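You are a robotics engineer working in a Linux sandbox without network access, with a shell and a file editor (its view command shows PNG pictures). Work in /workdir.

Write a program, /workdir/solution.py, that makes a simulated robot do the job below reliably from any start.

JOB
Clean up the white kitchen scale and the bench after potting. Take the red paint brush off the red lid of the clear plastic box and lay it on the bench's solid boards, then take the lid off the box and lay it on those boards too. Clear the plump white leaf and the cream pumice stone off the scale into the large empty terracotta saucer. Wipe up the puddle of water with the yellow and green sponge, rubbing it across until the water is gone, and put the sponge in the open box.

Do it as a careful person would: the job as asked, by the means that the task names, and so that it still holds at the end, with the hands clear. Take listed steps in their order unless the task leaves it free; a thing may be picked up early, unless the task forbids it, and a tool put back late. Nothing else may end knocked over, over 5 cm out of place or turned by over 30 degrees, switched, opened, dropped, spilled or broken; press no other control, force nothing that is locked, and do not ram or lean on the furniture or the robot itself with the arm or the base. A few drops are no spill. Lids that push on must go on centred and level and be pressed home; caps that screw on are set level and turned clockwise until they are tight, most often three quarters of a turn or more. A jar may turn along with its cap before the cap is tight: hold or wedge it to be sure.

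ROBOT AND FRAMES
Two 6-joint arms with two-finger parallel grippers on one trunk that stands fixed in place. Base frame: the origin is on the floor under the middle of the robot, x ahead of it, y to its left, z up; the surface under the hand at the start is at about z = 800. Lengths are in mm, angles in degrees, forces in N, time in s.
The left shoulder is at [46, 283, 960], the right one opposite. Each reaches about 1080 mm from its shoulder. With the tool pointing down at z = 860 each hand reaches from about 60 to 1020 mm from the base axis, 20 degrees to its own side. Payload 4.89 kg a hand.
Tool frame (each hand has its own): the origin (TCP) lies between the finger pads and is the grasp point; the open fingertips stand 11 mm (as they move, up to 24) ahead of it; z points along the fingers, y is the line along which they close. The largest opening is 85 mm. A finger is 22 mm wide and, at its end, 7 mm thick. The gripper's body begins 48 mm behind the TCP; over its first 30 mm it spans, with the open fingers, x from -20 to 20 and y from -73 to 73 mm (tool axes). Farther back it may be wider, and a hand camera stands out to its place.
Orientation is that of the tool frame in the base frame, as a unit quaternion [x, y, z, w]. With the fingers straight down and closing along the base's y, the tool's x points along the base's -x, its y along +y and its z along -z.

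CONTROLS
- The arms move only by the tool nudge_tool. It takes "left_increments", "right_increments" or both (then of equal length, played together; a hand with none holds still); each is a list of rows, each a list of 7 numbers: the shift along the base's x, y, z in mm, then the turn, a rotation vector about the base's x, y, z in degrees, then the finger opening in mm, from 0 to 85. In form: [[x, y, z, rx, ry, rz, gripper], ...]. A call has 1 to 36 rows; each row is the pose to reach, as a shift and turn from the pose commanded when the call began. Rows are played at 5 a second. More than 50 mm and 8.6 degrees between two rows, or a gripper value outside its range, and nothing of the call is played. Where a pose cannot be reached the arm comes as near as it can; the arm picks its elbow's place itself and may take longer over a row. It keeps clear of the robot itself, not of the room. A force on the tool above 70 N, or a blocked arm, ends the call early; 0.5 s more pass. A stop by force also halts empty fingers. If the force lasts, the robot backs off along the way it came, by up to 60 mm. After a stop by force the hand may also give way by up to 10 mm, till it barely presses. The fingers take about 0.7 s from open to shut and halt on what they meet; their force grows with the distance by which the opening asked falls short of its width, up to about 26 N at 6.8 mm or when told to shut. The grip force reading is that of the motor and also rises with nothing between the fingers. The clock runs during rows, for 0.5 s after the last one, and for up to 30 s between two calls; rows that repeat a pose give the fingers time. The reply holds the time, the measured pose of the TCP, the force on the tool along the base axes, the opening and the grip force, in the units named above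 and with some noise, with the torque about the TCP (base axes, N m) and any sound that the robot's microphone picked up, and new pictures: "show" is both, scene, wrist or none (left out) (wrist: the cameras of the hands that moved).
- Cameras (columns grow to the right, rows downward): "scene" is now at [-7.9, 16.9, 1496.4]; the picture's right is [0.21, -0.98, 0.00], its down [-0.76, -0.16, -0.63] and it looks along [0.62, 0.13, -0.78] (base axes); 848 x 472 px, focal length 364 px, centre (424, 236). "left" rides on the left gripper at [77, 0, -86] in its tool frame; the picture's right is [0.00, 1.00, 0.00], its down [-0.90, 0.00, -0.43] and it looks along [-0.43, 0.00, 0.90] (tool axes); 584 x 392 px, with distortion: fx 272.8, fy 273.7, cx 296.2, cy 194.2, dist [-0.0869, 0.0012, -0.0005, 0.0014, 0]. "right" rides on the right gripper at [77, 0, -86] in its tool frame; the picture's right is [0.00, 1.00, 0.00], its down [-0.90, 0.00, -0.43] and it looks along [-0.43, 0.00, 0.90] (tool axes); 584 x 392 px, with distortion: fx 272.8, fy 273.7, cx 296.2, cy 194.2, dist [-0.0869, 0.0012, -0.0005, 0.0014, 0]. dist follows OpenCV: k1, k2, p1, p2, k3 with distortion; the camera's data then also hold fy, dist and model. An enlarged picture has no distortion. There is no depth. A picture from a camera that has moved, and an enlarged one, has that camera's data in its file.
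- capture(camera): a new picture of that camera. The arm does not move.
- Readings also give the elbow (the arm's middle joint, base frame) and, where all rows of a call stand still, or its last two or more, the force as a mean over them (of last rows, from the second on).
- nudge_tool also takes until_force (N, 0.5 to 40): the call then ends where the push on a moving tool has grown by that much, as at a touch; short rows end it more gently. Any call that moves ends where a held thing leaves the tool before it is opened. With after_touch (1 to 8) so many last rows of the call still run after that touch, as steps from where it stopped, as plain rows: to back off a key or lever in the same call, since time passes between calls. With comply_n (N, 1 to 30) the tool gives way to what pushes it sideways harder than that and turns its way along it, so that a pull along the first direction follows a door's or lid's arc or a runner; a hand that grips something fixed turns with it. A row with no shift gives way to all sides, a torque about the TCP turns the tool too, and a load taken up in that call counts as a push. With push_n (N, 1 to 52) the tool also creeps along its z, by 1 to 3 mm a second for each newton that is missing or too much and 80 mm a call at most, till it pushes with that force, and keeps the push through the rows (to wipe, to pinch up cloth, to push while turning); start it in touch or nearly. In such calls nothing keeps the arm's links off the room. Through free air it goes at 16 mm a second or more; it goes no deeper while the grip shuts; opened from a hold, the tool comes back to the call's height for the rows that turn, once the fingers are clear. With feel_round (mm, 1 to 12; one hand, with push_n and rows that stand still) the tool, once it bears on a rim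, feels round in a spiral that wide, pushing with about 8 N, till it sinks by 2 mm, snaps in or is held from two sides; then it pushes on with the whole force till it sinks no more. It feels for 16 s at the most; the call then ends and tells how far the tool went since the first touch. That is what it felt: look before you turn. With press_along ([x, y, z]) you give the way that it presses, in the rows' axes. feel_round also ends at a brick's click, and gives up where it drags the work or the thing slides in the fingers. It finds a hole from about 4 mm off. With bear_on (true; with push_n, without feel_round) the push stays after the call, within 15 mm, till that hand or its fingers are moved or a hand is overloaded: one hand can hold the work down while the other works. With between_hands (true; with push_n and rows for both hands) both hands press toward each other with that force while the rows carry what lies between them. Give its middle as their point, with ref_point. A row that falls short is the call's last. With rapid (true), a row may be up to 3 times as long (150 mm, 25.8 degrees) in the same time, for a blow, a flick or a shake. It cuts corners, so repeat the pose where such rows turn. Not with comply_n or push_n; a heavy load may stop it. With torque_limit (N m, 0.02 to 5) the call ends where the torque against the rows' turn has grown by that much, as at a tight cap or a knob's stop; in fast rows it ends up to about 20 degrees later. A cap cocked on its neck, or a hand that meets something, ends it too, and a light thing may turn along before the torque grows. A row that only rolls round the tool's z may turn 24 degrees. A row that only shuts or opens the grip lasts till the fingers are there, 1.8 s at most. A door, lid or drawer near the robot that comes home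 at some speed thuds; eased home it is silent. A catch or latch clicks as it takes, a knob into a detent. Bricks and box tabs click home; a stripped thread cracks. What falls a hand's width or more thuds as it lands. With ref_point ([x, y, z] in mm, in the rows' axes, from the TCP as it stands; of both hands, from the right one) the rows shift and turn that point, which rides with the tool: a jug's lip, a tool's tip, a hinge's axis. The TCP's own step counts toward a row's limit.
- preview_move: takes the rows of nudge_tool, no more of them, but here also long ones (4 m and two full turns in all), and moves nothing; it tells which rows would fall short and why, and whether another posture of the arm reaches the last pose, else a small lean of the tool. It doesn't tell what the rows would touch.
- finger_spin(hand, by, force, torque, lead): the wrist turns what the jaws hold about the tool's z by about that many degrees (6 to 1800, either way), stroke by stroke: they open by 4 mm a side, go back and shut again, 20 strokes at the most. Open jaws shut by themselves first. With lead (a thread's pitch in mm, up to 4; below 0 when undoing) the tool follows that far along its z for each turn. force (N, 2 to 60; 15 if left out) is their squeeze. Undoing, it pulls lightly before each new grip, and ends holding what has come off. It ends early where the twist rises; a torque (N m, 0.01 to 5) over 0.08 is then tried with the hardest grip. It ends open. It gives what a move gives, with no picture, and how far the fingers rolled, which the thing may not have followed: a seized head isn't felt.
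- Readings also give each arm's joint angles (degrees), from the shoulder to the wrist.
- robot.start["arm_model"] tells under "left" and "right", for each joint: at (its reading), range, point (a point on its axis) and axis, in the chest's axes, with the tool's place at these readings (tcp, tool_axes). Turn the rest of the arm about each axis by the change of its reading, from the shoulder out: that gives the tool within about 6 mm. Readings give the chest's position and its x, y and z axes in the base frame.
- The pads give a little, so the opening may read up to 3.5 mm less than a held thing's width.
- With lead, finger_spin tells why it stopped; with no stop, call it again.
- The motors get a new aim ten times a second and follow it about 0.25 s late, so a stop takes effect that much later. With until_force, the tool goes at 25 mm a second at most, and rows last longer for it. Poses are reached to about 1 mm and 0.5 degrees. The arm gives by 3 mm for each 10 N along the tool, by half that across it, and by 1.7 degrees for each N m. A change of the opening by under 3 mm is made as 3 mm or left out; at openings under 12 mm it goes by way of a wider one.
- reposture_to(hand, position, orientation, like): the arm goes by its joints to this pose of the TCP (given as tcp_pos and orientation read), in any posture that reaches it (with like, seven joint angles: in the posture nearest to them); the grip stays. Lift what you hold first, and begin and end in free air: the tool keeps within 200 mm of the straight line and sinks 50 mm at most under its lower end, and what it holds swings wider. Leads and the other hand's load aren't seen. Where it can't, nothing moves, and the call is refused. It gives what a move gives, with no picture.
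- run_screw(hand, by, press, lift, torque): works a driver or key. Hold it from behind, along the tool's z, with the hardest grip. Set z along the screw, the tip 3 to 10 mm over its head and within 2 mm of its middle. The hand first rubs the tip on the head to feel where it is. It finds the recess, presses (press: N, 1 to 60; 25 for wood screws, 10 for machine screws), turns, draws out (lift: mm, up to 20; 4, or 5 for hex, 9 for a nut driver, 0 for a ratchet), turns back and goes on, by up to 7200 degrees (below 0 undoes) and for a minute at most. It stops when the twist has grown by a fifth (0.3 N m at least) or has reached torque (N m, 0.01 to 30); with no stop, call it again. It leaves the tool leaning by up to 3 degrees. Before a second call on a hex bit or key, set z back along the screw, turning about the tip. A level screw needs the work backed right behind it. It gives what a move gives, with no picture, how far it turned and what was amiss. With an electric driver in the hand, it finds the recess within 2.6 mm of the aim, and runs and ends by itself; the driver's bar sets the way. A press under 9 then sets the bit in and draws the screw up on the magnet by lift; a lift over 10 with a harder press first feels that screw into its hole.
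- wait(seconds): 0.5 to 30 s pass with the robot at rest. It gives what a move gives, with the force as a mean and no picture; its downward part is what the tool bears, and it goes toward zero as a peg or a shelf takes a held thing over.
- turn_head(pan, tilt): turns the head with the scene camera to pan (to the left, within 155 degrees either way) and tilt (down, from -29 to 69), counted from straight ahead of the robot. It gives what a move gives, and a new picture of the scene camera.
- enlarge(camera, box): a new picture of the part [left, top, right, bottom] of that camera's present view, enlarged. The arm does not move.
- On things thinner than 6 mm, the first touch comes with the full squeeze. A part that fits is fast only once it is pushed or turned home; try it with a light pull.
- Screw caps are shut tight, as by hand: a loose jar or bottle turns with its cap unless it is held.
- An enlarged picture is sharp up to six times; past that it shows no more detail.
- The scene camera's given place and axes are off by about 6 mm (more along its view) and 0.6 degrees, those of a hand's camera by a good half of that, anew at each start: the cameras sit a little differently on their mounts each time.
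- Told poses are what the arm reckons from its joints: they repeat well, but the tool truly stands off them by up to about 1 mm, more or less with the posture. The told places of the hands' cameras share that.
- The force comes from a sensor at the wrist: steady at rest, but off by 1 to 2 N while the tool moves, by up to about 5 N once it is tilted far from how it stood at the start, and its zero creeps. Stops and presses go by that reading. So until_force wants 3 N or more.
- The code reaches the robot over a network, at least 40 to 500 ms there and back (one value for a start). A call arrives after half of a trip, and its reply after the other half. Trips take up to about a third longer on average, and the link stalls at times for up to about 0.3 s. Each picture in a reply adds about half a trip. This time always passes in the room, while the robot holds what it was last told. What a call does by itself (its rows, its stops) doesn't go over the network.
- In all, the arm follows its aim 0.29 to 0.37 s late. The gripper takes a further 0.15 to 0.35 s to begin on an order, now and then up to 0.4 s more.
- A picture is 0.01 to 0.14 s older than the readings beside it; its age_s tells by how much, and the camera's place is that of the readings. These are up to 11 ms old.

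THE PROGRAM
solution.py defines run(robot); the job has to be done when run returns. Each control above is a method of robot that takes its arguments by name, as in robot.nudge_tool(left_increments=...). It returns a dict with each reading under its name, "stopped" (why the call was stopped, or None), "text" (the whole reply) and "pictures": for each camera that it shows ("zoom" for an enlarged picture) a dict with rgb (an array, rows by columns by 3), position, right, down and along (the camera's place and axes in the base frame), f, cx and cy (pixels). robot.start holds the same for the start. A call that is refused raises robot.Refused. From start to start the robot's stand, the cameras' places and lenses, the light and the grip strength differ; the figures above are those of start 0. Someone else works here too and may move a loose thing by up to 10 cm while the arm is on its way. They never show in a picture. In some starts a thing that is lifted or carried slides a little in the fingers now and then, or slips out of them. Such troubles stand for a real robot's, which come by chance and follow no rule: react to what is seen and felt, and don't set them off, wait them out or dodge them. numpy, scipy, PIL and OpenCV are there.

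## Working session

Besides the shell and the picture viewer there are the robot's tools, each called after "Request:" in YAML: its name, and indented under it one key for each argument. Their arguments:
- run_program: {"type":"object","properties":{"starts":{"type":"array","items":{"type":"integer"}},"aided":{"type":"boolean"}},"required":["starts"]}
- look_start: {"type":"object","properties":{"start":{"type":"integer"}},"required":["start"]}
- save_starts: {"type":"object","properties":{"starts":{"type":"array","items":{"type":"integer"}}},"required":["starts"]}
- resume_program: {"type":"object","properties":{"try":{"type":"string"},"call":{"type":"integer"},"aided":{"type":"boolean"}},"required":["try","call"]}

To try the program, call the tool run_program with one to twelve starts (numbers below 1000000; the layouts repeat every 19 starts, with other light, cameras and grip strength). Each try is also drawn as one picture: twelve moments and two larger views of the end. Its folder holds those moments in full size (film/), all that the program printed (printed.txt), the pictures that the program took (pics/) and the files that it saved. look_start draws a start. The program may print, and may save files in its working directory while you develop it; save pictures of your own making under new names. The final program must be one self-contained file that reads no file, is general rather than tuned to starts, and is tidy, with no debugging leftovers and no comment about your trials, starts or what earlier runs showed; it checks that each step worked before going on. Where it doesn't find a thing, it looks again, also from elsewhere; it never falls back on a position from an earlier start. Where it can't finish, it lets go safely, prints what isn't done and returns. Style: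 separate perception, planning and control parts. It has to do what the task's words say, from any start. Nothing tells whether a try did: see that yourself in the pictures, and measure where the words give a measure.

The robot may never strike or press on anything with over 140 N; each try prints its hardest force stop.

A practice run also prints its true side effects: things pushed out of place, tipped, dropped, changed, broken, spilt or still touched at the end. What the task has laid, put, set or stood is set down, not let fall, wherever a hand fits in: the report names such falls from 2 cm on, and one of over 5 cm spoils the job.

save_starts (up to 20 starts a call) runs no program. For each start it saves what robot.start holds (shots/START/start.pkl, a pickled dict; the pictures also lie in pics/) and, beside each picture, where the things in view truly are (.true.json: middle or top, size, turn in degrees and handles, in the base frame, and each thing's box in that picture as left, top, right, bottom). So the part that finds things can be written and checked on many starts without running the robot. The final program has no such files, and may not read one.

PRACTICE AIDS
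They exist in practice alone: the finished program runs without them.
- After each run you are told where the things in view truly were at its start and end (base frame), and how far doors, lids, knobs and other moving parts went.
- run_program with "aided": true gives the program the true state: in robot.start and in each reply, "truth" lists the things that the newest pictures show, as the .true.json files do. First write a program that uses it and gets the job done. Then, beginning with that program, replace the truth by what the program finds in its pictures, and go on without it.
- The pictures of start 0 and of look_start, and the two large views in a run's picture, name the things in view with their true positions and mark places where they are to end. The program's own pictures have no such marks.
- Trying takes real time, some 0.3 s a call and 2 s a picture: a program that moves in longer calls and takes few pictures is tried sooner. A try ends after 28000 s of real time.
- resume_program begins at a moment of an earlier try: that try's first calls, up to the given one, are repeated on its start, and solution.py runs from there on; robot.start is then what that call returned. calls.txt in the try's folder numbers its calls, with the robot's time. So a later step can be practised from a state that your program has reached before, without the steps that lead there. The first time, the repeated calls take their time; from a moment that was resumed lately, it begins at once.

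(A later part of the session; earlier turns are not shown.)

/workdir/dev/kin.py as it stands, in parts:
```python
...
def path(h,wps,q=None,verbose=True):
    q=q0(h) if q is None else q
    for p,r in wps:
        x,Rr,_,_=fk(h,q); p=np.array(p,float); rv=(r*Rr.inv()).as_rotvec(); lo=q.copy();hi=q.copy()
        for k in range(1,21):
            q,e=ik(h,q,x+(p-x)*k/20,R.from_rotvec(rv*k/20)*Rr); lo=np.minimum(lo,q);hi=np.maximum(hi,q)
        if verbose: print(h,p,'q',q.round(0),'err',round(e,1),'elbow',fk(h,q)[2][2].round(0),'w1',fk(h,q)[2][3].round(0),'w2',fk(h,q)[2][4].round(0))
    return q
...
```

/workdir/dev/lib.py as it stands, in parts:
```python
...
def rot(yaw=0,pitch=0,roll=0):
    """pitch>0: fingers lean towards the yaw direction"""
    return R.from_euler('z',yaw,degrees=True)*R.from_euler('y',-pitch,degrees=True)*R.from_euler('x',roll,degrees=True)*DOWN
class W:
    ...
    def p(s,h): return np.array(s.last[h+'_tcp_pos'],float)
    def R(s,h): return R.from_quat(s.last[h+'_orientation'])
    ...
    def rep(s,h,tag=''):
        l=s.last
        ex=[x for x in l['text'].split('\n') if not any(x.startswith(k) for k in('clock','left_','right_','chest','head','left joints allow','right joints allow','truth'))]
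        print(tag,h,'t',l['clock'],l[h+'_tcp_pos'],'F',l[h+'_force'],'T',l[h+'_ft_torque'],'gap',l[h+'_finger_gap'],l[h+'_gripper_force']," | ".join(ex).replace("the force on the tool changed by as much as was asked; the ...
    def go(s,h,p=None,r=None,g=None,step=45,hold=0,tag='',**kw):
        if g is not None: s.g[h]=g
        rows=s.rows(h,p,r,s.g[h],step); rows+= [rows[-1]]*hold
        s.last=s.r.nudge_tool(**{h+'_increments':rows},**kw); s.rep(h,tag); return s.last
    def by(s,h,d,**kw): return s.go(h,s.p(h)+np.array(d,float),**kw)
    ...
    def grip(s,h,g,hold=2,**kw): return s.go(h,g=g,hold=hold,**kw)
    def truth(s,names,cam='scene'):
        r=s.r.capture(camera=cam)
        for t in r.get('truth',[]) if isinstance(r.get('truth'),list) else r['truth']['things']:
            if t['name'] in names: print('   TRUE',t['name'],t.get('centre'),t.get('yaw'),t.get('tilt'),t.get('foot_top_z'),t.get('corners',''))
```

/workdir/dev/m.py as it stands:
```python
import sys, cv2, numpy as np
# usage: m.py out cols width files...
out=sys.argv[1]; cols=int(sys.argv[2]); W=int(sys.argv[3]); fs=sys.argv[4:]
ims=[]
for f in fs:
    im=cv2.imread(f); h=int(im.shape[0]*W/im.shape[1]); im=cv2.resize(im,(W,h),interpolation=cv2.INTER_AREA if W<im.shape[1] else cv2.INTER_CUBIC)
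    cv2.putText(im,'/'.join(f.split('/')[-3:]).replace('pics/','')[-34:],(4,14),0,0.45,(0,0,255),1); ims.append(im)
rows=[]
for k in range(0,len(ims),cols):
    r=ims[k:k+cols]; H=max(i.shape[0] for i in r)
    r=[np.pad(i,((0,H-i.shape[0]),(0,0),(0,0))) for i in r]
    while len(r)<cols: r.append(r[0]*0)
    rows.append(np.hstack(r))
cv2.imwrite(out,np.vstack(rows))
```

Request:
resume_program:
  try: "003_start0"
  call: 27
  aided: true

```text
start 0: the program ran to its end; ended at 98 s after 29 calls; force stops 0; side effects: seed box is still touched; sponge was laid on the spill, not wiped over it; picture: runs/005_start0/film.png
truly, at the start (base frame, mm): paint brush middle [667.0, -215.0, 872.0], turned 11.0 degrees; potting bench top [760.0, -200.0, 800.0], turned -90.0 degrees; cuttings box middle [650.0, -200.0, 830.0], turned 1.0 degrees; cocoon plant leaf middle [691.0, 255.0, 823.0], turned -90.0 degrees; pot saucer middle [890.0, 220.0, 810.0], turned -90.0 degrees; pumice stone middle [692.0, 183.0, 829.0], turned -88.0 degrees; sponge middle [670.0, 0.0, 816.0]; lid middle [650.0, -200.0, 859.0], turned 1.0 degrees; kitchen scale tare button middle [584.0, 165.0, 819.0], slid to -0.0 (shut 0.0, open 2.0); kitchen scale middle [670.0, 220.0, 809.0], turned -90.0 degrees; tool drawer middle [716.0, -200.0, 705.0], slid to 0.0 (shut 0.0, open 320.0)
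truly, at the end (base frame, mm): paint brush middle [682.0, -479.0, 806.0], turned 0.0 degrees; potting bench top [760.0, -200.0, 800.0], turned -90.0 degrees; cocoon plant leaf middle [691.0, 255.0, 823.0], turned -90.0 degrees; pot saucer middle [890.0, 220.0, 810.0], turned -90.0 degrees; pumice stone middle [692.0, 183.0, 829.0], turned -88.0 degrees; sponge middle [670.0, 0.0, 816.0]; lid middle [650.0, -200.0, 859.0], turned 1.0 degrees; tool drawer middle [716.0, -200.0, 705.0], slid to 0.0 (shut 0.0, open 320.0); shrivelled leaf middle [843.0, -432.0, 803.0], turned -55.0 degrees; kitchen scale tare button middle [584.0, 165.0, 819.0], slid to -0.0 (shut 0.0, open 2.0); kitchen scale middle [670.0, 220.0, 809.0], turned -90.0 degrees; cream glazed pot middle [875.0, -585.0, 858.0], turned -90.0 degrees
truly, parts that move: kitchen scale tare button slides from 0 (shut) to 2 (open) mm: -0 at the start, -0 to -0 on the way, -0 at the end; tool drawer slides from 0 (shut) to 320 (open) mm: 0 at the start, 0 to 0 on the way, 0 at the end; sprung prong of the tweezer spoon turns from 0 (shut) to 15 (open) degrees: -0 at the start, -0 to -0 on the way, -0 at the end; cloth drawer slides from 0 (shut) to 320 (open) mm: 0 at the start, 0 to 0 on the way, 0 at the end
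50.0, -200.0, 859.0] 1.0 0 [851.0, 868.0] 
 right t 71.2 [650.0, -379.9, 960.1] F [0.3, 0.5, -0.1] T [-0.07, 0.02, 0.0] gap 30.4 0.1 
 right t 74.5 [650.6, -303.2, 959.8] F [-0.2, -0.4, -1.0] T [0.05, -0.04, 0.01] gap 30.4 0.1 right hand out of reach, approached as far as the arm can: row 12 (row 12: joint 6 at its end (1 is at the shoulder); short by 4.0 mm and 5.0 degrees)
 right t 75.8 [628.9, -242.0, 930.6] F [0.0, 0.0, -0.1] T [-0.01, -0.01, 0.0] gap 30.4 0.0 
 right t 77.0 [628.9, -242.0, 930.6] F [0.1, 0.0, 0.0] T [-0.01, 0.0, 0.01] gap 30.4 0.1 right hand out of reach, approached as far as the arm can: row 1 (row 1: joint 6 at its end (1 is at the shoulder); short by 9.0 mm and 1.0 degrees)
touch right t 80.2 [628.7, -241.1, 918.4] F [0.0, 0.1, 0.1] T [-0.02, -0.02, 0.01] gap 30.4 0.1 
 right t 82.0 [629.2, -242.2, 918.5] F [0.1, 0.2, 0.0] T [-0.04, 0.01, 0.0] gap 0.0 19.1 
 right t 84.0 [629.0, -241.9, 921.3] F [-0.2, 0.3, -0.8] T [-0.05, -0.02, 0.0] gap 0.0 19.1 
 left t 84.0 [597.6, -200.4, 820.1] F [-0.3, 2.0, 2.0] T [-0.21, 0.12, -0.27] gap 77.2 25.6 
   TRUE lid [650.0, -200.0, 859.0] 1.0 0 [851.0, 868.0] 
 right t 86.2 [629.1, -241.7, 924.4] F [-0.5, 0.3, -1.0] T [-0.06, -0.06, -0.01] gap 0.0 19.5 
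 left t 86.2 [597.6, -200.5, 820.1] F [-0.2, 1.7, 1.9] T [-0.2, 0.11, -0.23] gap 77.2 25.9 
   TRUE lid [650.0, -200.0, 859.0] 1.0 0 [851.0, 868.0] 
 right t 88.2 [628.9, -242.0, 927.5] F [-0.6, 0.4, -1.1] T [-0.06, -0.09, -0.01] gap 0.0 19.2 
 left t 88.2 [597.6, -200.5, 820.1] F [-0.2, 1.8, 2.1] T [-0.2, 0.14, -0.26] gap 77.2 25.7 
   TRUE lid [650.0, -200.0, 859.0] 1.0 0 [851.0, 868.0] 
 right t 90.4 [629.0, -241.9, 930.4] F [0.1, 0.8, -0.6] T [-0.14, 0.02, 0.0] gap 0.0 19.6 
 left t 90.4 [597.6, -200.5, 820.1] F [-0.2, 1.9, 1.9] T [-0.21, 0.11, -0.27] gap 77.2 25.5 
   TRUE lid [650.0, -200.0, 859.0] 1.0 0 [851.0, 868.0] 
 right t 92.5 [629.0, -242.2, 933.4] F [-0.3, 0.2, -0.8] T [-0.04, -0.05, -0.01] gap 0.0 19.6 
 left t 92.5 [597.6, -200.5, 820.1] F [-0.1, 1.9, 1.9] T [-0.2, 0.13, -0.28] gap 77.2 26.0 
   TRUE lid [650.0, -200.0, 859.0] 1.0 0 [851.0, 868.0] 
 right t 94.6 [628.9, -242.2, 936.6] F [0.3, 0.2, -0.4] T [-0.04, 0.03, 0.0] gap 0.0 19.4 
 left t 94.6 [597.6, -200.5, 820.1] F [-0.1, 1.7, 1.9] T [-0.19, 0.12, -0.23] gap 77.2 25.7 
   TRUE lid [650.0, -200.0, 859.0] 1.0 0 [851.0, 868.0] 
 right t 97.1 [628.7, -242.1, 956.1] F [-0.1, 0.0, -0.5] T [0.0, -0.02, 0.0] gap 0.0 19.3 
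   TRUE lid [650.0, -200.0, 859.0] 1.0 0 [851.0, 868.0]
```

View /workdir/runs/005_start0/film.png

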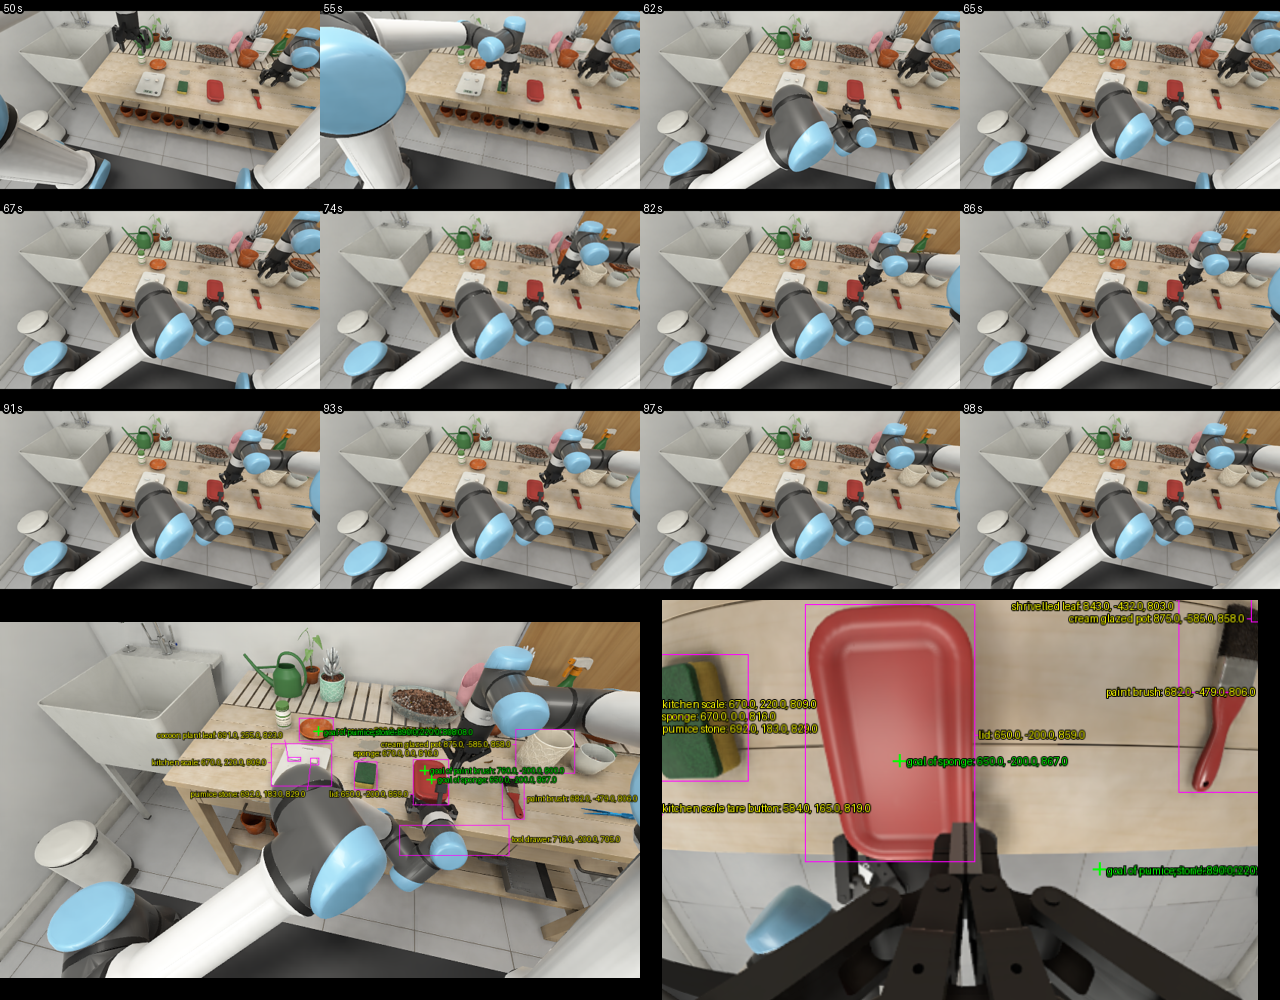

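```bash
cd /workdir; head -12 runs/005_start0/printed.txt | cut -c1-200; ls runs/005_start0/pics/*.png runs/005_start0/film | tr '\n' ' '; sed -n 27,40p runs/005_start0/calls.txt | tr '\n' ';'
```

```text
 right t 51.5 [679.5, -419.7, 999.5] F [0.0, -0.2, -0.4] T [0.05, -0.01, 0.01] gap 30.4 0.1 
 left t 54.9 [520.1, -0.0, 1000.0] F [0.0, -0.1, 0.3] T [0.02, 0.02, -0.01] gap 85.1 0.1 
 left t 57.7 [520.0, -99.5, 1000.0] F [0.1, 0.4, 0.5] T [-0.07, 0.03, -0.01] gap 85.1 0.0 
 left t 60.3 [500.2, -202.8, 920.4] F [0.5, 1.9, 2.1] T [-0.19, 0.24, -0.26] gap 85.1 0.1 
 left t 61.7 [540.0, -202.5, 829.8] F [0.4, 1.8, 1.6] T [-0.18, 0.17, -0.25] gap 85.1 0.1 
in left t 65.2 [597.6, -200.5, 819.9] F [-0.2, 2.3, 1.1] T [-0.23, 0.08, -0.31] gap 85.1 0.1 
   TRUE cuttings box [650.0, -200.0, 830.0] 1.0 0 [800.0, 861.0] 
   TRUE lid [650.0, -200.0, 859.0] 1.0 0 [851.0, 868.0] 
 left t 67.5 [597.6, -200.5, 820.1] F [-0.7, 2.1, 1.5] T [-0.22, 0.08, -0.29] gap 77.2 25.5 
   TRUE cuttings box [650.0, -200.0, 830.0] 1.0 0 [800.0, 861.0] 
   TRUE lid [650.0, -200.0, 859.0] 1.0 0 [851.0, 868.0] 
 right t 71.2 [650.0, -379.9, 960.1] F [0.3, 0.5, -0.1] T [-0.07, 0.02, 0.0] gap 30.4 0.1 
runs/005_start0/pics/037_scene.png runs/005_start0/pics/044_left.png runs/005_start0/pics/044_scene.png runs/005_start0/pics/045_left.png runs/005_start0/pics/045_scene.png runs/005_start0/pics/046_scene.png runs/005_start0/pics/047_left.png runs/005_start0/pics/047_scene.png runs/005_start0/pics/048_scene.png runs/005_start0/pics/052_right.png runs/005_start0/pics/052_scene.png runs/005_start0/pics/055_right.png runs/005_start0/pics/055_scene.png runs/005_start0/pics/057_scene.png runs/005_start0/pics/059_scene.png runs/005_start0/pics/061_scene.png runs/005_start0/pics/063_scene.png runs/005_start0/pics/065_scene.png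 runs/005_start0/pics/067_scene.png runs/005_start0/pics/068_right.png runs/005_start0/pics/068_scene.png runs/005_start0/pics/069_scene.png  runs/005_start0/film: 00_50s.png 01_55s.png 02_62s.png 03_65s.png 04_67s.png 05_74s.png 06_82s.png 07_86s.png 08_91s.png 09_93s.png 10_97s.png 11_98s.png 27 49.9 s capture;28 51.5 s nudge_tool;29 54.9 s nudge_tool;30 57.7 s nudge_tool;31 60.3 s nudge_tool;32 61.7 s nudge_tool;33 65.2 s nudge_tool;34 65.6 s capture;35 67.5 s nudge_tool;36 67.9 s capture;37 71.2 s nudge_tool;38 74.5 s nudge_tool;39 75.8 s nudge_tool;40 77.0 s nudge_tool;
```

```bash
cd /workdir; cat > dev/e3.py <<'E'
def run(robot):
    w=W(robot); h='right'; w.g['left']=60
    N=['lid','cuttings box']
    w.go(h,[650,-243,960],rot(1))
    w.go(h,[650,-243,895],step=10)
    w.by(h,[0,0,-12],step=1,until_force=3,tag='touch')
    w.grip(h,0)
    for k in range(8):
        w.by(h,[0,0,4],step=1,hold=2); w.rep('left')
        w.truth(N)
    w.by(h,[0,0,20],step=4,hold=2,show='both')
    w.truth(N)
E
cat dev/lib.py dev/e3.py > solution.py
```

```text
(no output)
```

Request:
resume_program:
  try: "005_start0"
  call: 36
  aided: true

```text
start 0: the program ran to its end; ended at 98 s after 22 calls; force stops 0; side effects: seed box is still touched; seed box/cap is still touched; sponge was laid on the spill, not wiped over it; picture: runs/006_start0/film.png
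truly, at the start (base frame, mm): paint brush middle [667.0, -215.0, 872.0], turned 11.0 degrees; potting bench top [760.0, -200.0, 800.0], turned -90.0 degrees; cuttings box middle [650.0, -200.0, 830.0], turned 1.0 degrees; cocoon plant leaf middle [691.0, 255.0, 823.0], turned -90.0 degrees; pot saucer middle [890.0, 220.0, 810.0], turned -90.0 degrees; pumice stone middle [692.0, 183.0, 829.0], turned -88.0 degrees; sponge middle [670.0, 0.0, 816.0]; lid middle [650.0, -200.0, 859.0], turned 1.0 degrees; kitchen scale tare button middle [584.0, 165.0, 819.0], slid to -0.0 (shut 0.0, open 2.0); kitchen scale middle [670.0, 220.0, 809.0], turned -90.0 degrees; tool drawer middle [716.0, -200.0, 705.0], slid to 0.0 (shut 0.0, open 320.0)
truly, at the end (base frame, mm): paint brush middle [682.0, -479.0, 806.0], turned 0.0 degrees; potting bench top [760.0, -200.0, 800.0], turned -90.0 degrees; cuttings box middle [650.0, -200.0, 830.0], turned 1.0 degrees; cocoon plant leaf middle [691.0, 255.0, 823.0], turned -90.0 degrees; pot saucer middle [890.0, 220.0, 810.0], turned -90.0 degrees; pumice stone middle [692.0, 183.0, 829.0], turned -88.0 degrees; sponge middle [670.0, 0.0, 816.0]; lid middle [649.0, -200.0, 910.0], turned 1.0 degrees; tool drawer middle [716.0, -200.0, 705.0], slid to 0.0 (shut 0.0, open 320.0); shrivelled leaf middle [843.0, -432.0, 803.0], turned -55.0 degrees; kitchen scale tare button middle [584.0, 165.0, 819.0], slid to -0.0 (shut 0.0, open 2.0); cream glazed pot middle [875.0, -585.0, 858.0], turned -90.0 degrees; kitchen scale middle [670.0, 220.0, 809.0], turned -90.0 degrees
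truly, parts that move: kitchen scale tare button slides from 0 (shut) to 2 (open) mm: -0 at the start, -0 to -0 on the way, -0 at the end; tool drawer slides from 0 (shut) to 320 (open) mm: 0 at the start, 0 to 0 on the way, 0 at the end; sprung prong of the tweezer spoon turns from 0 (shut) to 15 (open) degrees: -0 at the start, -0 to -0 on the way, -0 at the end; cloth drawer slides from 0 (shut) to 320 (open) mm: 0 at the start, 0 to 0 on the way, 0 at the end
gs box [650.0, -200.0, 830.0] 1.0 0 [800.0, 861.0] 
   TRUE lid [650.0, -199.0, 862.0] 1.0 0 [854.0, 871.0] 
 right t 81.1 [650.3, -242.8, 895.4] F [-0.4, 0.1, -0.8] T [-0.05, -0.08, -0.01] gap 11.9 25.9 
 left t 81.1 [597.6, -200.5, 820.0] F [0.3, 1.4, 1.8] T [-0.16, 0.18, -0.21] gap 77.2 25.6 
   TRUE cuttings box [650.0, -200.0, 830.0] 1.0 0 [800.0, 861.0] 
   TRUE lid [650.0, -200.0, 866.0] 1.0 0 [858.0, 874.0] 
 right t 83.5 [650.1, -242.9, 899.9] F [-0.5, 0.5, -0.7] T [-0.08, -0.07, -0.01] gap 11.9 25.6 
 left t 83.5 [597.6, -200.4, 820.0] F [0.4, 1.8, 1.7] T [-0.19, 0.15, -0.23] gap 77.2 26.1 
   TRUE cuttings box [650.0, -200.0, 830.0] 1.0 0 [800.0, 861.0] 
   TRUE lid [650.0, -200.0, 870.0] 1.0 0 [862.0, 879.0] 
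 right t 85.8 [650.0, -242.8, 903.9] F [-0.4, 0.4, -1.1] T [-0.1, -0.06, -0.01] gap 11.9 25.9 
 left t 85.8 [597.6, -200.5, 820.0] F [0.5, 1.8, 1.6] T [-0.19, 0.15, -0.24] gap 77.2 25.7 
   TRUE cuttings box [650.0, -200.0, 830.0] 1.0 0 [800.0, 861.0] 
   TRUE lid [650.0, -200.0, 874.0] 1.0 0 [866.0, 883.0] 
 right t 88.2 [649.9, -242.9, 908.2] F [0.3, 0.1, -1.0] T [-0.03, 0.02, -0.01] gap 11.9 26.1 
 left t 88.2 [597.7, -200.5, 820.0] F [0.5, 1.8, 1.6] T [-0.19, 0.15, -0.24] gap 77.2 25.4 
   TRUE cuttings box [650.0, -200.0, 830.0] 1.0 0 [800.0, 861.0] 
   TRUE lid [649.0, -200.0, 879.0] 1.0 0 [870.0, 887.0] 
 right t 90.5 [650.0, -242.8, 912.1] F [0.0, 0.6, -0.8] T [-0.12, 0.01, -0.01] gap 11.9 25.4 
 left t 90.5 [597.6, -200.5, 820.0] F [0.3, 1.8, 1.7] T [-0.18, 0.13, -0.26] gap 77.2 25.4 
   TRUE cuttings box [650.0, -200.0, 830.0] 1.0 0 [800.0, 861.0] 
   TRUE lid [649.0, -200.0, 882.0] 1.0 0 [874.0, 891.0] 
 right t 92.9 [649.9, -243.1, 916.0] F [-0.1, 0.2, -0.9] T [-0.05, -0.03, -0.03] gap 11.9 25.2 
 left t 92.9 [597.6, -200.5, 820.0] F [0.4, 1.7, 1.4] T [-0.19, 0.11, -0.21] gap 77.2 26.4 
   TRUE cuttings box [650.0, -200.0, 830.0] 1.0 0 [800.0, 861.0] 
   TRUE lid [649.0, -200.0, 887.0] 1.0 0 [878.0, 895.0] 
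 right t 95.2 [650.0, -243.0, 920.0] F [-0.2, 0.5, -1.3] T [-0.08, -0.04, -0.02] gap 11.9 26.1 
 left t 95.2 [597.7, -200.5, 820.0] F [0.6, 1.9, 1.6] T [-0.19, 0.15, -0.27] gap 77.2 25.8 
   TRUE cuttings box [650.0, -200.0, 830.0] 1.0 0 [800.0, 861.0] 
   TRUE lid [649.0, -200.0, 891.0] 1.0 0 [882.0, 899.0] 
 right t 97.8 [649.8, -242.8, 939.3] F [-0.3, 0.4, -0.6] T [-0.07, -0.06, -0.02] gap 11.9 25.2 
   TRUE cuttings box [650.0, -200.0, 830.0] 1.0 0 [800.0, 861.0] 
   TRUE lid [649.0, -200.0, 910.0] 1.0 0 [901.0, 918.0]
```

```bash
cd /workdir; head -14 runs/006_start0/printed.txt | cut -c1-200
```

```text
 right t 69.8 [649.9, -243.0, 959.8] F [-0.1, 0.2, -0.4] T [-0.03, -0.03, 0.01] gap 30.4 0.1 
 right t 72.0 [650.1, -242.6, 895.6] F [0.2, 0.7, -0.1] T [-0.1, 0.01, 0.01] gap 30.4 0.3 
touch right t 74.9 [650.5, -242.5, 888.1] F [0.3, -0.2, -0.3] T [0.02, 0.02, 0.02] gap 30.4 0.0 stopped in row 11 (right hand): TOUCH
 right t 76.8 [650.5, -242.7, 888.9] F [-1.3, -0.2, 4.0] T [0.03, 0.06, 0.08] gap 11.9 25.7 
 right t 78.8 [650.4, -242.7, 892.0] F [-0.4, 0.2, -0.8] T [-0.04, -0.05, 0.0] gap 11.9 25.3 heard: pop
 left t 78.8 [597.5, -200.5, 820.0] F [-0.2, 1.6, 2.0] T [-0.18, 0.18, -0.24] gap 77.2 25.7 heard: pop
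   TRUE cuttings box [650.0, -200.0, 830.0] 1.0 0 [800.0, 861.0] 
   TRUE lid [650.0, -199.0, 862.0] 1.0 0 [854.0, 871.0] 
 right t 81.1 [650.3, -242.8, 895.4] F [-0.4, 0.1, -0.8] T [-0.05, -0.08, -0.01] gap 11.9 25.9 
 left t 81.1 [597.6, -200.5, 820.0] F [0.3, 1.4, 1.8] T [-0.16, 0.18, -0.21] gap 77.2 25.6 
   TRUE cuttings box [650.0, -200.0, 830.0] 1.0 0 [800.0, 861.0] 
   TRUE lid [650.0, -200.0, 866.0] 1.0 0 [858.0, 874.0] 
 right t 83.5 [650.1, -242.9, 899.9] F [-0.5, 0.5, -0.7] T [-0.08, -0.07, -0.01] gap 11.9 25.6 
 left t 83.5 [597.6, -200.4, 820.0] F [0.4, 1.8, 1.7] T [-0.19, 0.15, -0.23] gap 77.2 26.1 
```

```bash
cd /workdir; tail -1 runs/006_start0/calls.txt; cat > dev/e4.py <<'E'
FLIP=R.from_euler('z',180,degrees=True)
def run(robot):
    w=W(robot); w.g['left']=60; w.g['right']=0
    N=['lid','cuttings box']
    h='left'
    w.grip(h,85)
    w.go(h,[540,-202,835],step=10)
    w.go(h,[500,-200,930])
    w.go(h,[520,-100,1000],rot(-170))
    w.go(h,[560,100,1000],rot(-90))
    h='right'
    w.go(h,[660,-385,939],rot(0))
    w.go(h,[660,-385,850])
    w.by(h,[0,0,-20],step=1.5,until_force=3,tag='lid down')
    w.grip(h,25)
    w.by(h,[0,0,40],step=15)
    w.go(h,[660,-200,1000],g=85,show='wrist')
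    w.truth(N)
    w.go(h,[600,-350,1050])
    h='left'; N=['cocoon plant leaf','pumice stone','pot saucer','kitchen scale']
    w.go(h,[691,255,900],rot(-90),g=30,show='wrist')
    w.go(h,[691,255,844],step=15)
    w.grip(h,0,show='wrist')
    w.by(h,[0,0,35],step=10,show='wrist')
    w.truth(N)
    w.go(h,[890,245,870],show='wrist')
    w.go(h,[890,245,845],step=10)
    w.by(h,[0,0,-20],step=1.5,until_force=3,tag='leaf down')
    w.grip(h,25)
    w.by(h,[0,0,50],step=15)
    w.truth(N)
    w.go(h,[692,183,900],rot(0),g=50,show='wrist')
    w.go(h,[692,183,845],step=15)
    w.grip(h,0,show='wrist')
    w.by(h,[0,0,35],step=10,show='wrist')
    w.truth(N)
    w.go(h,[885,195,870],rot(-90),show='wrist')
    w.go(h,[885,195,845],step=10)
    w.by(h,[0,0,-20],step=1.5,until_force=3,tag='stone down')
    w.grip(h,40)
    w.by(h,[0,0,50],step=15,show='wrist')
    w.go(h,[700,250,1000],rot(0),g=85,show='both')
    w.truth(N)
E
cat dev/lib.py dev/e4.py > solution.py
```

```text
58 98.2 s capture
```

Request:
resume_program:
  try: "006_start0"
  call: 58
  aided: true

```text
start 0: the program ran to its end; ended at 163 s after 36 calls; force stops 0; side effects: sponge was laid on the spill, not wiped over it; picture: runs/007_start0/film.png
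truly, at the start (base frame, mm): paint brush middle [667.0, -215.0, 872.0], turned 11.0 degrees; potting bench top [760.0, -200.0, 800.0], turned -90.0 degrees; cuttings box middle [650.0, -200.0, 830.0], turned 1.0 degrees; cocoon plant leaf middle [691.0, 255.0, 823.0], turned -90.0 degrees; pot saucer middle [890.0, 220.0, 810.0], turned -90.0 degrees; pumice stone middle [692.0, 183.0, 829.0], turned -88.0 degrees; sponge middle [670.0, 0.0, 816.0]; lid middle [650.0, -200.0, 859.0], turned 1.0 degrees; kitchen scale tare button middle [584.0, 165.0, 819.0], slid to -0.0 (shut 0.0, open 2.0); kitchen scale middle [670.0, 220.0, 809.0], turned -90.0 degrees; tool drawer middle [716.0, -200.0, 705.0], slid to 0.0 (shut 0.0, open 320.0)
truly, at the end (base frame, mm): paint brush middle [682.0, -479.0, 806.0], turned 0.0 degrees; potting bench top [760.0, -200.0, 800.0], turned -90.0 degrees; cuttings box middle [650.0, -200.0, 830.0], turned 1.0 degrees; cocoon plant leaf middle [890.0, 245.0, 810.0], turned -90.0 degrees; pot saucer middle [890.0, 220.0, 810.0], turned -90.0 degrees; pumice stone middle [885.0, 196.0, 816.0], turned -179.0 degrees; sponge middle [670.0, 0.0, 816.0]; kitchen scale middle [670.0, 220.0, 809.0], turned -90.0 degrees; kitchen scale tare button middle [584.0, 165.0, 819.0], slid to -0.0 (shut 0.0, open 2.0); lid middle [659.0, -343.0, 813.0], turned -1.0 degrees; lid middle [900.0, 355.0, 894.0], turned -90.0 degrees; fertiliser jar middle [900.0, 355.0, 849.0], turned -90.0 degrees; label drawer middle [717.0, 338.0, 705.0], slid to 0.0 (shut 0.0, open 320.0); shrivelled leaf middle [843.0, -432.0, 803.0], turned -55.0 degrees; tool drawer middle [716.0, -200.0, 705.0], slid to 0.0 (shut 0.0, open 320.0); cream glazed pot middle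 [875.0, -585.0, 858.0], turned -90.0 degrees
truly, parts that move: kitchen scale tare button slides from 0 (shut) to 2 (open) mm: -0 at the start, -0 to -0 on the way, -0 at the end; tool drawer slides from 0 (shut) to 320 (open) mm: 0 at the start, 0 to 0 on the way, 0 at the end; sprung prong of the tweezer spoon turns from 0 (shut) to 15 (open) degrees: -0 at the start, -0 to -0 on the way, -0 at the end; label drawer slides from 0 (shut) to 320 (open) mm: 0 at the start, 0 to 0 on the way, 0 at the end; cloth drawer slides from 0 (shut) to 320 (open) mm: 0 at the start, 0 to 0 on the way, 0 at the end
[850.0, 865.0] 
   TRUE pot saucer [890.0, 220.0, 810.0] -90.0 0 [800.0, 820.0] 
   TRUE pumice stone [692.0, 183.0, 829.0] -88.0 27 [810.0, 847.0] 
   TRUE kitchen scale [670.0, 220.0, 809.0] -90.0 0 [800.0, 818.0] 
 left t 130.0 [889.9, 244.1, 870.4] F [0.2, -0.1, 0.4] T [0.0, 0.03, -0.01] gap 11.2 25.7 
 left t 131.5 [889.8, 245.5, 844.9] F [0.1, -0.6, 0.5] T [0.09, 0.02, 0.01] gap 11.2 25.7 
leaf down left t 134.8 [890.2, 245.5, 830.8] F [-0.5, -0.2, 1.4] T [0.03, -0.01, 0.01] gap 11.2 25.4 stopped in row 13 (left hand): TOUCH
 left t 136.6 [890.2, 245.5, 830.8] F [-0.2, -0.1, 0.7] T [0.01, -0.03, 0.01] gap 24.8 0.0 
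 left t 138.2 [890.1, 245.5, 880.4] F [0.2, 0.0, 0.2] T [0.0, 0.04, -0.02] gap 24.8 0.0 
   TRUE cocoon plant leaf [890.0, 245.0, 810.0] -90.0 30 [802.0, 818.0] 
   TRUE pot saucer [890.0, 220.0, 810.0] -90.0 0 [800.0, 820.0] 
   TRUE pumice stone [692.0, 183.0, 829.0] -88.0 27 [810.0, 847.0] 
   TRUE kitchen scale [670.0, 220.0, 809.0] -90.0 0 [800.0, 818.0] 
 left t 141.9 [691.7, 182.5, 900.1] F [0.8, 0.1, 0.4] T [-0.02, 0.13, 0.0] gap 50.2 0.0 
 left t 143.7 [692.0, 183.6, 845.4] F [0.3, -0.3, 0.2] T [0.05, 0.05, 0.02] gap 50.2 0.1 
 left t 145.7 [692.0, 183.5, 845.7] F [0.0, -0.4, 0.5] T [0.03, 0.02, 0.02] gap 28.1 26.2 
 left t 147.4 [692.3, 183.7, 880.3] F [0.3, 0.2, -0.4] T [-0.02, 0.03, -0.02] gap 28.1 25.7 
   TRUE cocoon plant leaf [890.0, 245.0, 810.0] -90.0 30 [802.0, 818.0] 
   TRUE pot saucer [890.0, 220.0, 810.0] -90.0 0 [800.0, 820.0] 
   TRUE pumice stone [692.0, 185.0, 863.0] -89.0 27 [845.0, 882.0] 
   TRUE kitchen scale [670.0, 220.0, 809.0] -90.0 0 [800.0, 818.0] 
 left t 151.0 [884.8, 194.4, 870.2] F [-0.5, 0.1, 0.7] T [-0.02, -0.06, 0.0] gap 28.1 25.7 
 left t 152.6 [884.6, 195.7, 844.1] F [-0.1, 0.0, 0.8] T [0.0, -0.02, 0.01] gap 28.1 25.8 
stone down left t 155.6 [884.7, 195.6, 832.5] F [0.4, -0.3, 1.2] T [0.05, 0.07, 0.01] gap 28.1 26.4 stopped in row 12 (left hand): TOUCH
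 left t 157.5 [884.7, 195.6, 832.5] F [0.4, -0.1, 0.5] T [0.03, 0.07, 0.01] gap 40.3 0.0 
 left t 159.1 [885.3, 195.8, 882.0] F [-0.3, 0.2, -0.4] T [-0.02, -0.04, -0.01] gap 40.3 0.0 
 left t 162.4 [699.9, 249.7, 999.8] F [0.1, -0.7, -0.1] T [0.11, 0.02, -0.01] gap 85.1 0.0 
   TRUE cocoon plant leaf [890.0, 245.0, 810.0] -90.0 30 [802.0, 818.0] 
   TRUE pot saucer [890.0, 220.0, 810.0] -90.0 0 [800.0, 820.0] 
   TRUE pumice stone [885.0, 196.0, 816.0] -179.0 27 [797.0, 834.0] 
   TRUE kitchen scale [670.0, 220.0, 809.0] -90.0 0 [800.0, 818.0]
```

```bash
cd /workdir; head -40 runs/007_start0/printed.txt | cut -c1-150 | sed 's/T \[[^]]*\]//';  ls runs/007_start0/pics/*.png | xargs -n1 basename | tr '\n' ' '; tail -1 runs/007_start0/calls.txt
```

```text
 left t 100.2 [597.7, -200.4, 820.0] F [0.5, 1.8, 1.4]  gap 85.1 0.0 
 left t 102.2 [540.2, -201.8, 835.3] F [1.2, 1.9, 1.5]  gap 85.1 0.1 
 left t 103.6 [499.4, -200.2, 929.3] F [0.9, 1.5, 1.0]  gap 85.1 0.0 
 left t 106.2 [519.5, -100.1, 1000.7] F [0.2, 0.0, -0.2]  gap 85.1 0.1 
 left t 109.2 [561.0, 100.0, 999.6] F [-0.1, -0.4, 0.2]  gap 85.1 0.0 
 right t 110.8 [660.1, -385.4, 939.6] F [0.9, 0.2, -0.7]  gap 11.9 26.0 
 right t 112.1 [660.2, -384.3, 849.7] F [0.0, 0.5, 0.0]  gap 11.9 26.2 
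lid down right t 113.5 [659.6, -384.7, 847.8] F [0.0, 0.7, -0.2]  gap 11.9 25.9 stopped in row 3 (right hand): TOUCH
 right t 115.3 [659.7, -384.7, 847.9] F [-0.4, 0.7, -0.2]  gap 25.1 0.0 
 right t 116.7 [659.3, -384.7, 888.0] F [0.0, 0.0, -1.0]  gap 25.1 0.1 
 right t 118.5 [660.4, -199.5, 1000.0] F [0.2, -0.3, -0.5]  gap 85.1 0.1 
   TRUE cuttings box [650.0, -200.0, 830.0] 1.0 0 [800.0, 861.0] 
   TRUE lid [659.0, -343.0, 813.0] -1.0 3 [800.0, 827.0] 
   TRUE lid [900.0, 355.0, 894.0] -90.0 0 [886.0, 901.0] 
 right t 120.6 [599.7, -350.4, 1050.7] F [-0.1, 0.4, -0.8]  gap 85.1 0.0 
 left t 122.6 [690.9, 255.2, 900.4] F [-0.1, -0.3, -0.2]  gap 29.7 0.1 
 left t 124.3 [691.1, 255.4, 843.4] F [0.2, -0.5, 0.6]  gap 29.7 0.1 
 left t 126.1 [691.2, 255.4, 843.7] F [0.2, -0.1, 1.2]  gap 11.2 25.9 
 left t 127.8 [691.0, 255.4, 878.3] F [-0.2, -0.2, -0.1]  gap 11.2 26.1 
   TRUE cocoon plant leaf [690.0, 255.0, 858.0] -90.0 33 [850.0, 865.0] 
   TRUE pot saucer [890.0, 220.0, 810.0] -90.0 0 [800.0, 820.0] 
   TRUE pumice stone [692.0, 183.0, 829.0] -88.0 27 [810.0, 847.0] 
   TRUE kitchen scale [670.0, 220.0, 809.0] -90.0 0 [800.0, 818.0] 
 left t 130.0 [889.9, 244.1, 870.4] F [0.2, -0.1, 0.4]  gap 11.2 25.7 
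 left t 131.5 [889.8, 245.5, 844.9] F [0.1, -0.6, 0.5]  gap 11.2 25.7 
leaf down left t 134.8 [890.2, 245.5, 830.8] F [-0.5, -0.2, 1.4]  gap 11.2 25.4 stopped in row 13 (left hand): TOUCH
 left t 136.6 [890.2, 245.5, 830.8] F [-0.2, -0.1, 0.7]  gap 24.8 0.0 
 left t 138.2 [890.1, 245.5, 880.4] F [0.2, 0.0, 0.2]  gap 24.8 0.0 
   TRUE cocoon plant leaf [890.0, 245.0, 810.0] -90.0 30 [802.0, 818.0] 
   TRUE pot saucer [890.0, 220.0, 810.0] -90.0 0 [800.0, 820.0] 
   TRUE pumice stone [692.0, 183.0, 829.0] -88.0 27 [810.0, 847.0] 
   TRUE kitchen scale [670.0, 220.0, 809.0] -90.0 0 [800.0, 818.0] 
 left t 141.9 [691.7, 182.5, 900.1] F [0.8, 0.1, 0.4]  gap 50.2 0.0 
 left t 143.7 [692.0, 183.6, 845.4] F [0.3, -0.3, 0.2]  gap 50.2 0.1 
 left t 145.7 [692.0, 183.5, 845.7] F [0.0, -0.4, 0.5]  gap 28.1 26.2 
 left t 147.4 [692.3, 183.7, 880.3] F [0.3, 0.2, -0.4]  gap 28.1 25.7 
   TRUE cocoon plant leaf [890.0, 245.0, 810.0] -90.0 30 [802.0, 818.0] 
   TRUE pot saucer [890.0, 220.0, 810.0] -90.0 0 [800.0, 820.0] 
   TRUE pumice stone [692.0, 185.0, 863.0] -89.0 27 [845.0, 882.0] 
   TRUE kitchen scale [670.0, 220.0, 809.0] -90.0 0 [800.0, 818.0] 
078_scene.png 092_right.png 093_scene.png 095_left.png 097_left.png 099_left.png 100_scene.png 101_left.png 107_scene.png 108_left.png 110_left.png 111_left.png 113_scene.png 114_left.png 119_left.png 120_left.png 120_scene.png 121_scene.png 94 162.8 s capture
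```

```bash
cd /workdir; P=runs/007_start0/pics; python3 dev/m.py viz/a.png 3 560 $P/092_right.png $P/095_left.png $P/099_left.png $P/101_left.png $P/108_left.png $P/111_left.png $P/114_left.png $P/119_left.png $P/120_left.png
```

```text
(no output)
```

View /workdir/viz/a.png

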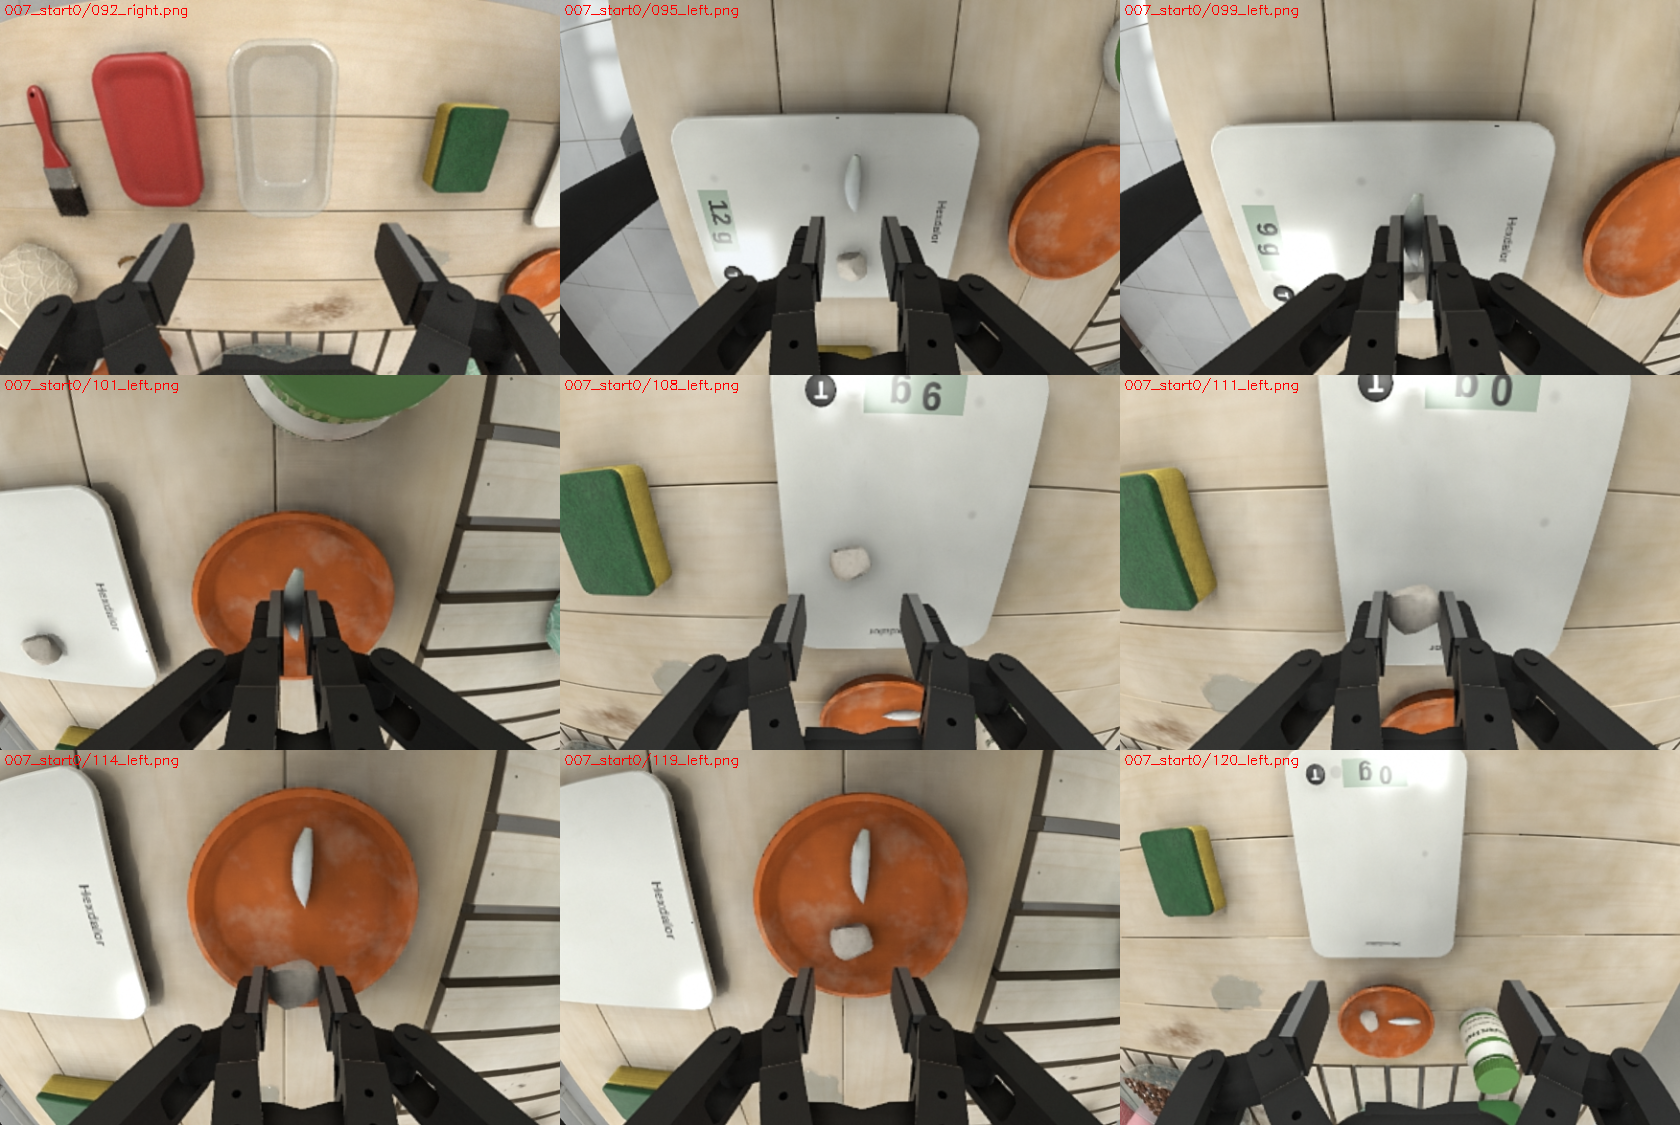

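```bash
cd /workdir; cat > dev/vis.py <<'E'
import json,cv2,numpy as np
def load(png):
    c=json.load(open(png[:-4]+'.json')); c['rgb']=cv2.imread(png)[:,:,::-1].copy(); return c
def project(c,P):
    d=np.asarray(P,float)-np.array(c['position']); z=d@np.array(c['along']); x=d@np.array(c['right'])/z; y=d@np.array(c['down'])/z
    if 'dist' in c:
        k1,k2,p1,p2,k3=c['dist']; r=x*x+y*y; s=1+k1*r+k2*r*r+k3*r**3
        x,y=x*s+2*p1*x*y+p2*(r+2*x*x), y*s+p1*(r+2*y*y)+2*p2*x*y
    return np.stack([c['cx']+c['f']*x,c['cy']+c.get('fy',c['f'])*y],-1)
def ortho(c,x0,x1,y0,y1,z,res=1):
    # rows: x from far to near, columns: y from left to right
    X,Y=np.meshgrid(np.arange(x1,x0,-res),np.arange(y1,y0,-res),indexing='ij')
    uv=project(c,np.stack([X,Y,X*0+z],-1)).astype(np.float32)
    return cv2.remap(c['rgb'],uv[...,0],uv[...,1],cv2.INTER_CUBIC)
E
python3 -c "
import sys; sys.path.insert(0,'dev')
from vis import *
c=load('runs/002_start0/pics/014_left.png'); o=ortho(c,760,960,-100,100,800,.5)
c=load('runs/002_start0/pics/002_zoom.png'); o2=ortho(c,760,960,-100,100,800,.5)
cv2.imwrite('viz/a.png',np.hstack([o,o2])[:,:,::-1])
l=cv2.cvtColor(o,cv2.COLOR_RGB2LAB).astype(int); m=l[...,2]<138; r,cc=np.nonzero(m); print(960-np.percentile(r,[1,50,99])/2,100-np.percentile(cc,[1,50,99])/2,l[m].mean(0),l[~m].mean(0))
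"
cat > dev/e5.py <<'E'
def run(robot):
    w=W(robot); h='right'; N=['sponge','cuttings box']
    w.go('left',[560,300,1100])
    w.go(h,[670,0,930],rot(0),g=85,show='wrist')
    w.go(h,[670,0,833],step=15)
    w.grip(h,50,show='wrist')
    w.by(h,[0,0,40],step=10,show='wrist')
    w.truth(N)
    w.go(h,[850,10,930],show='wrist')
    w.go(h,[850,70,850])
    w.by(h,[0,0,-25],step=2,until_force=4,tag='touch',show='wrist')
    z=w.p(h)[2]
    w.go(h,[850,70,z-2],hold=2)
    w.truth(N)
    w.go(h,[850,-60,z-2],step=10,show='wrist')
    w.truth(N)
    w.by(h,[0,0,30]); w.go(h,[850,10,930],show='wrist')
    w.go(h,[700,-300,950]); robot.enlarge(camera='scene',box=[440,130,540,190])
E
cat dev/lib.py dev/e5.py > solution.py
```

```text
[879. 850. 824.] [ 45.5    13.    -28.685] [179.838927   126.72146007 136.91621754] [198.01065623 128.74969704 141.30801654]
```

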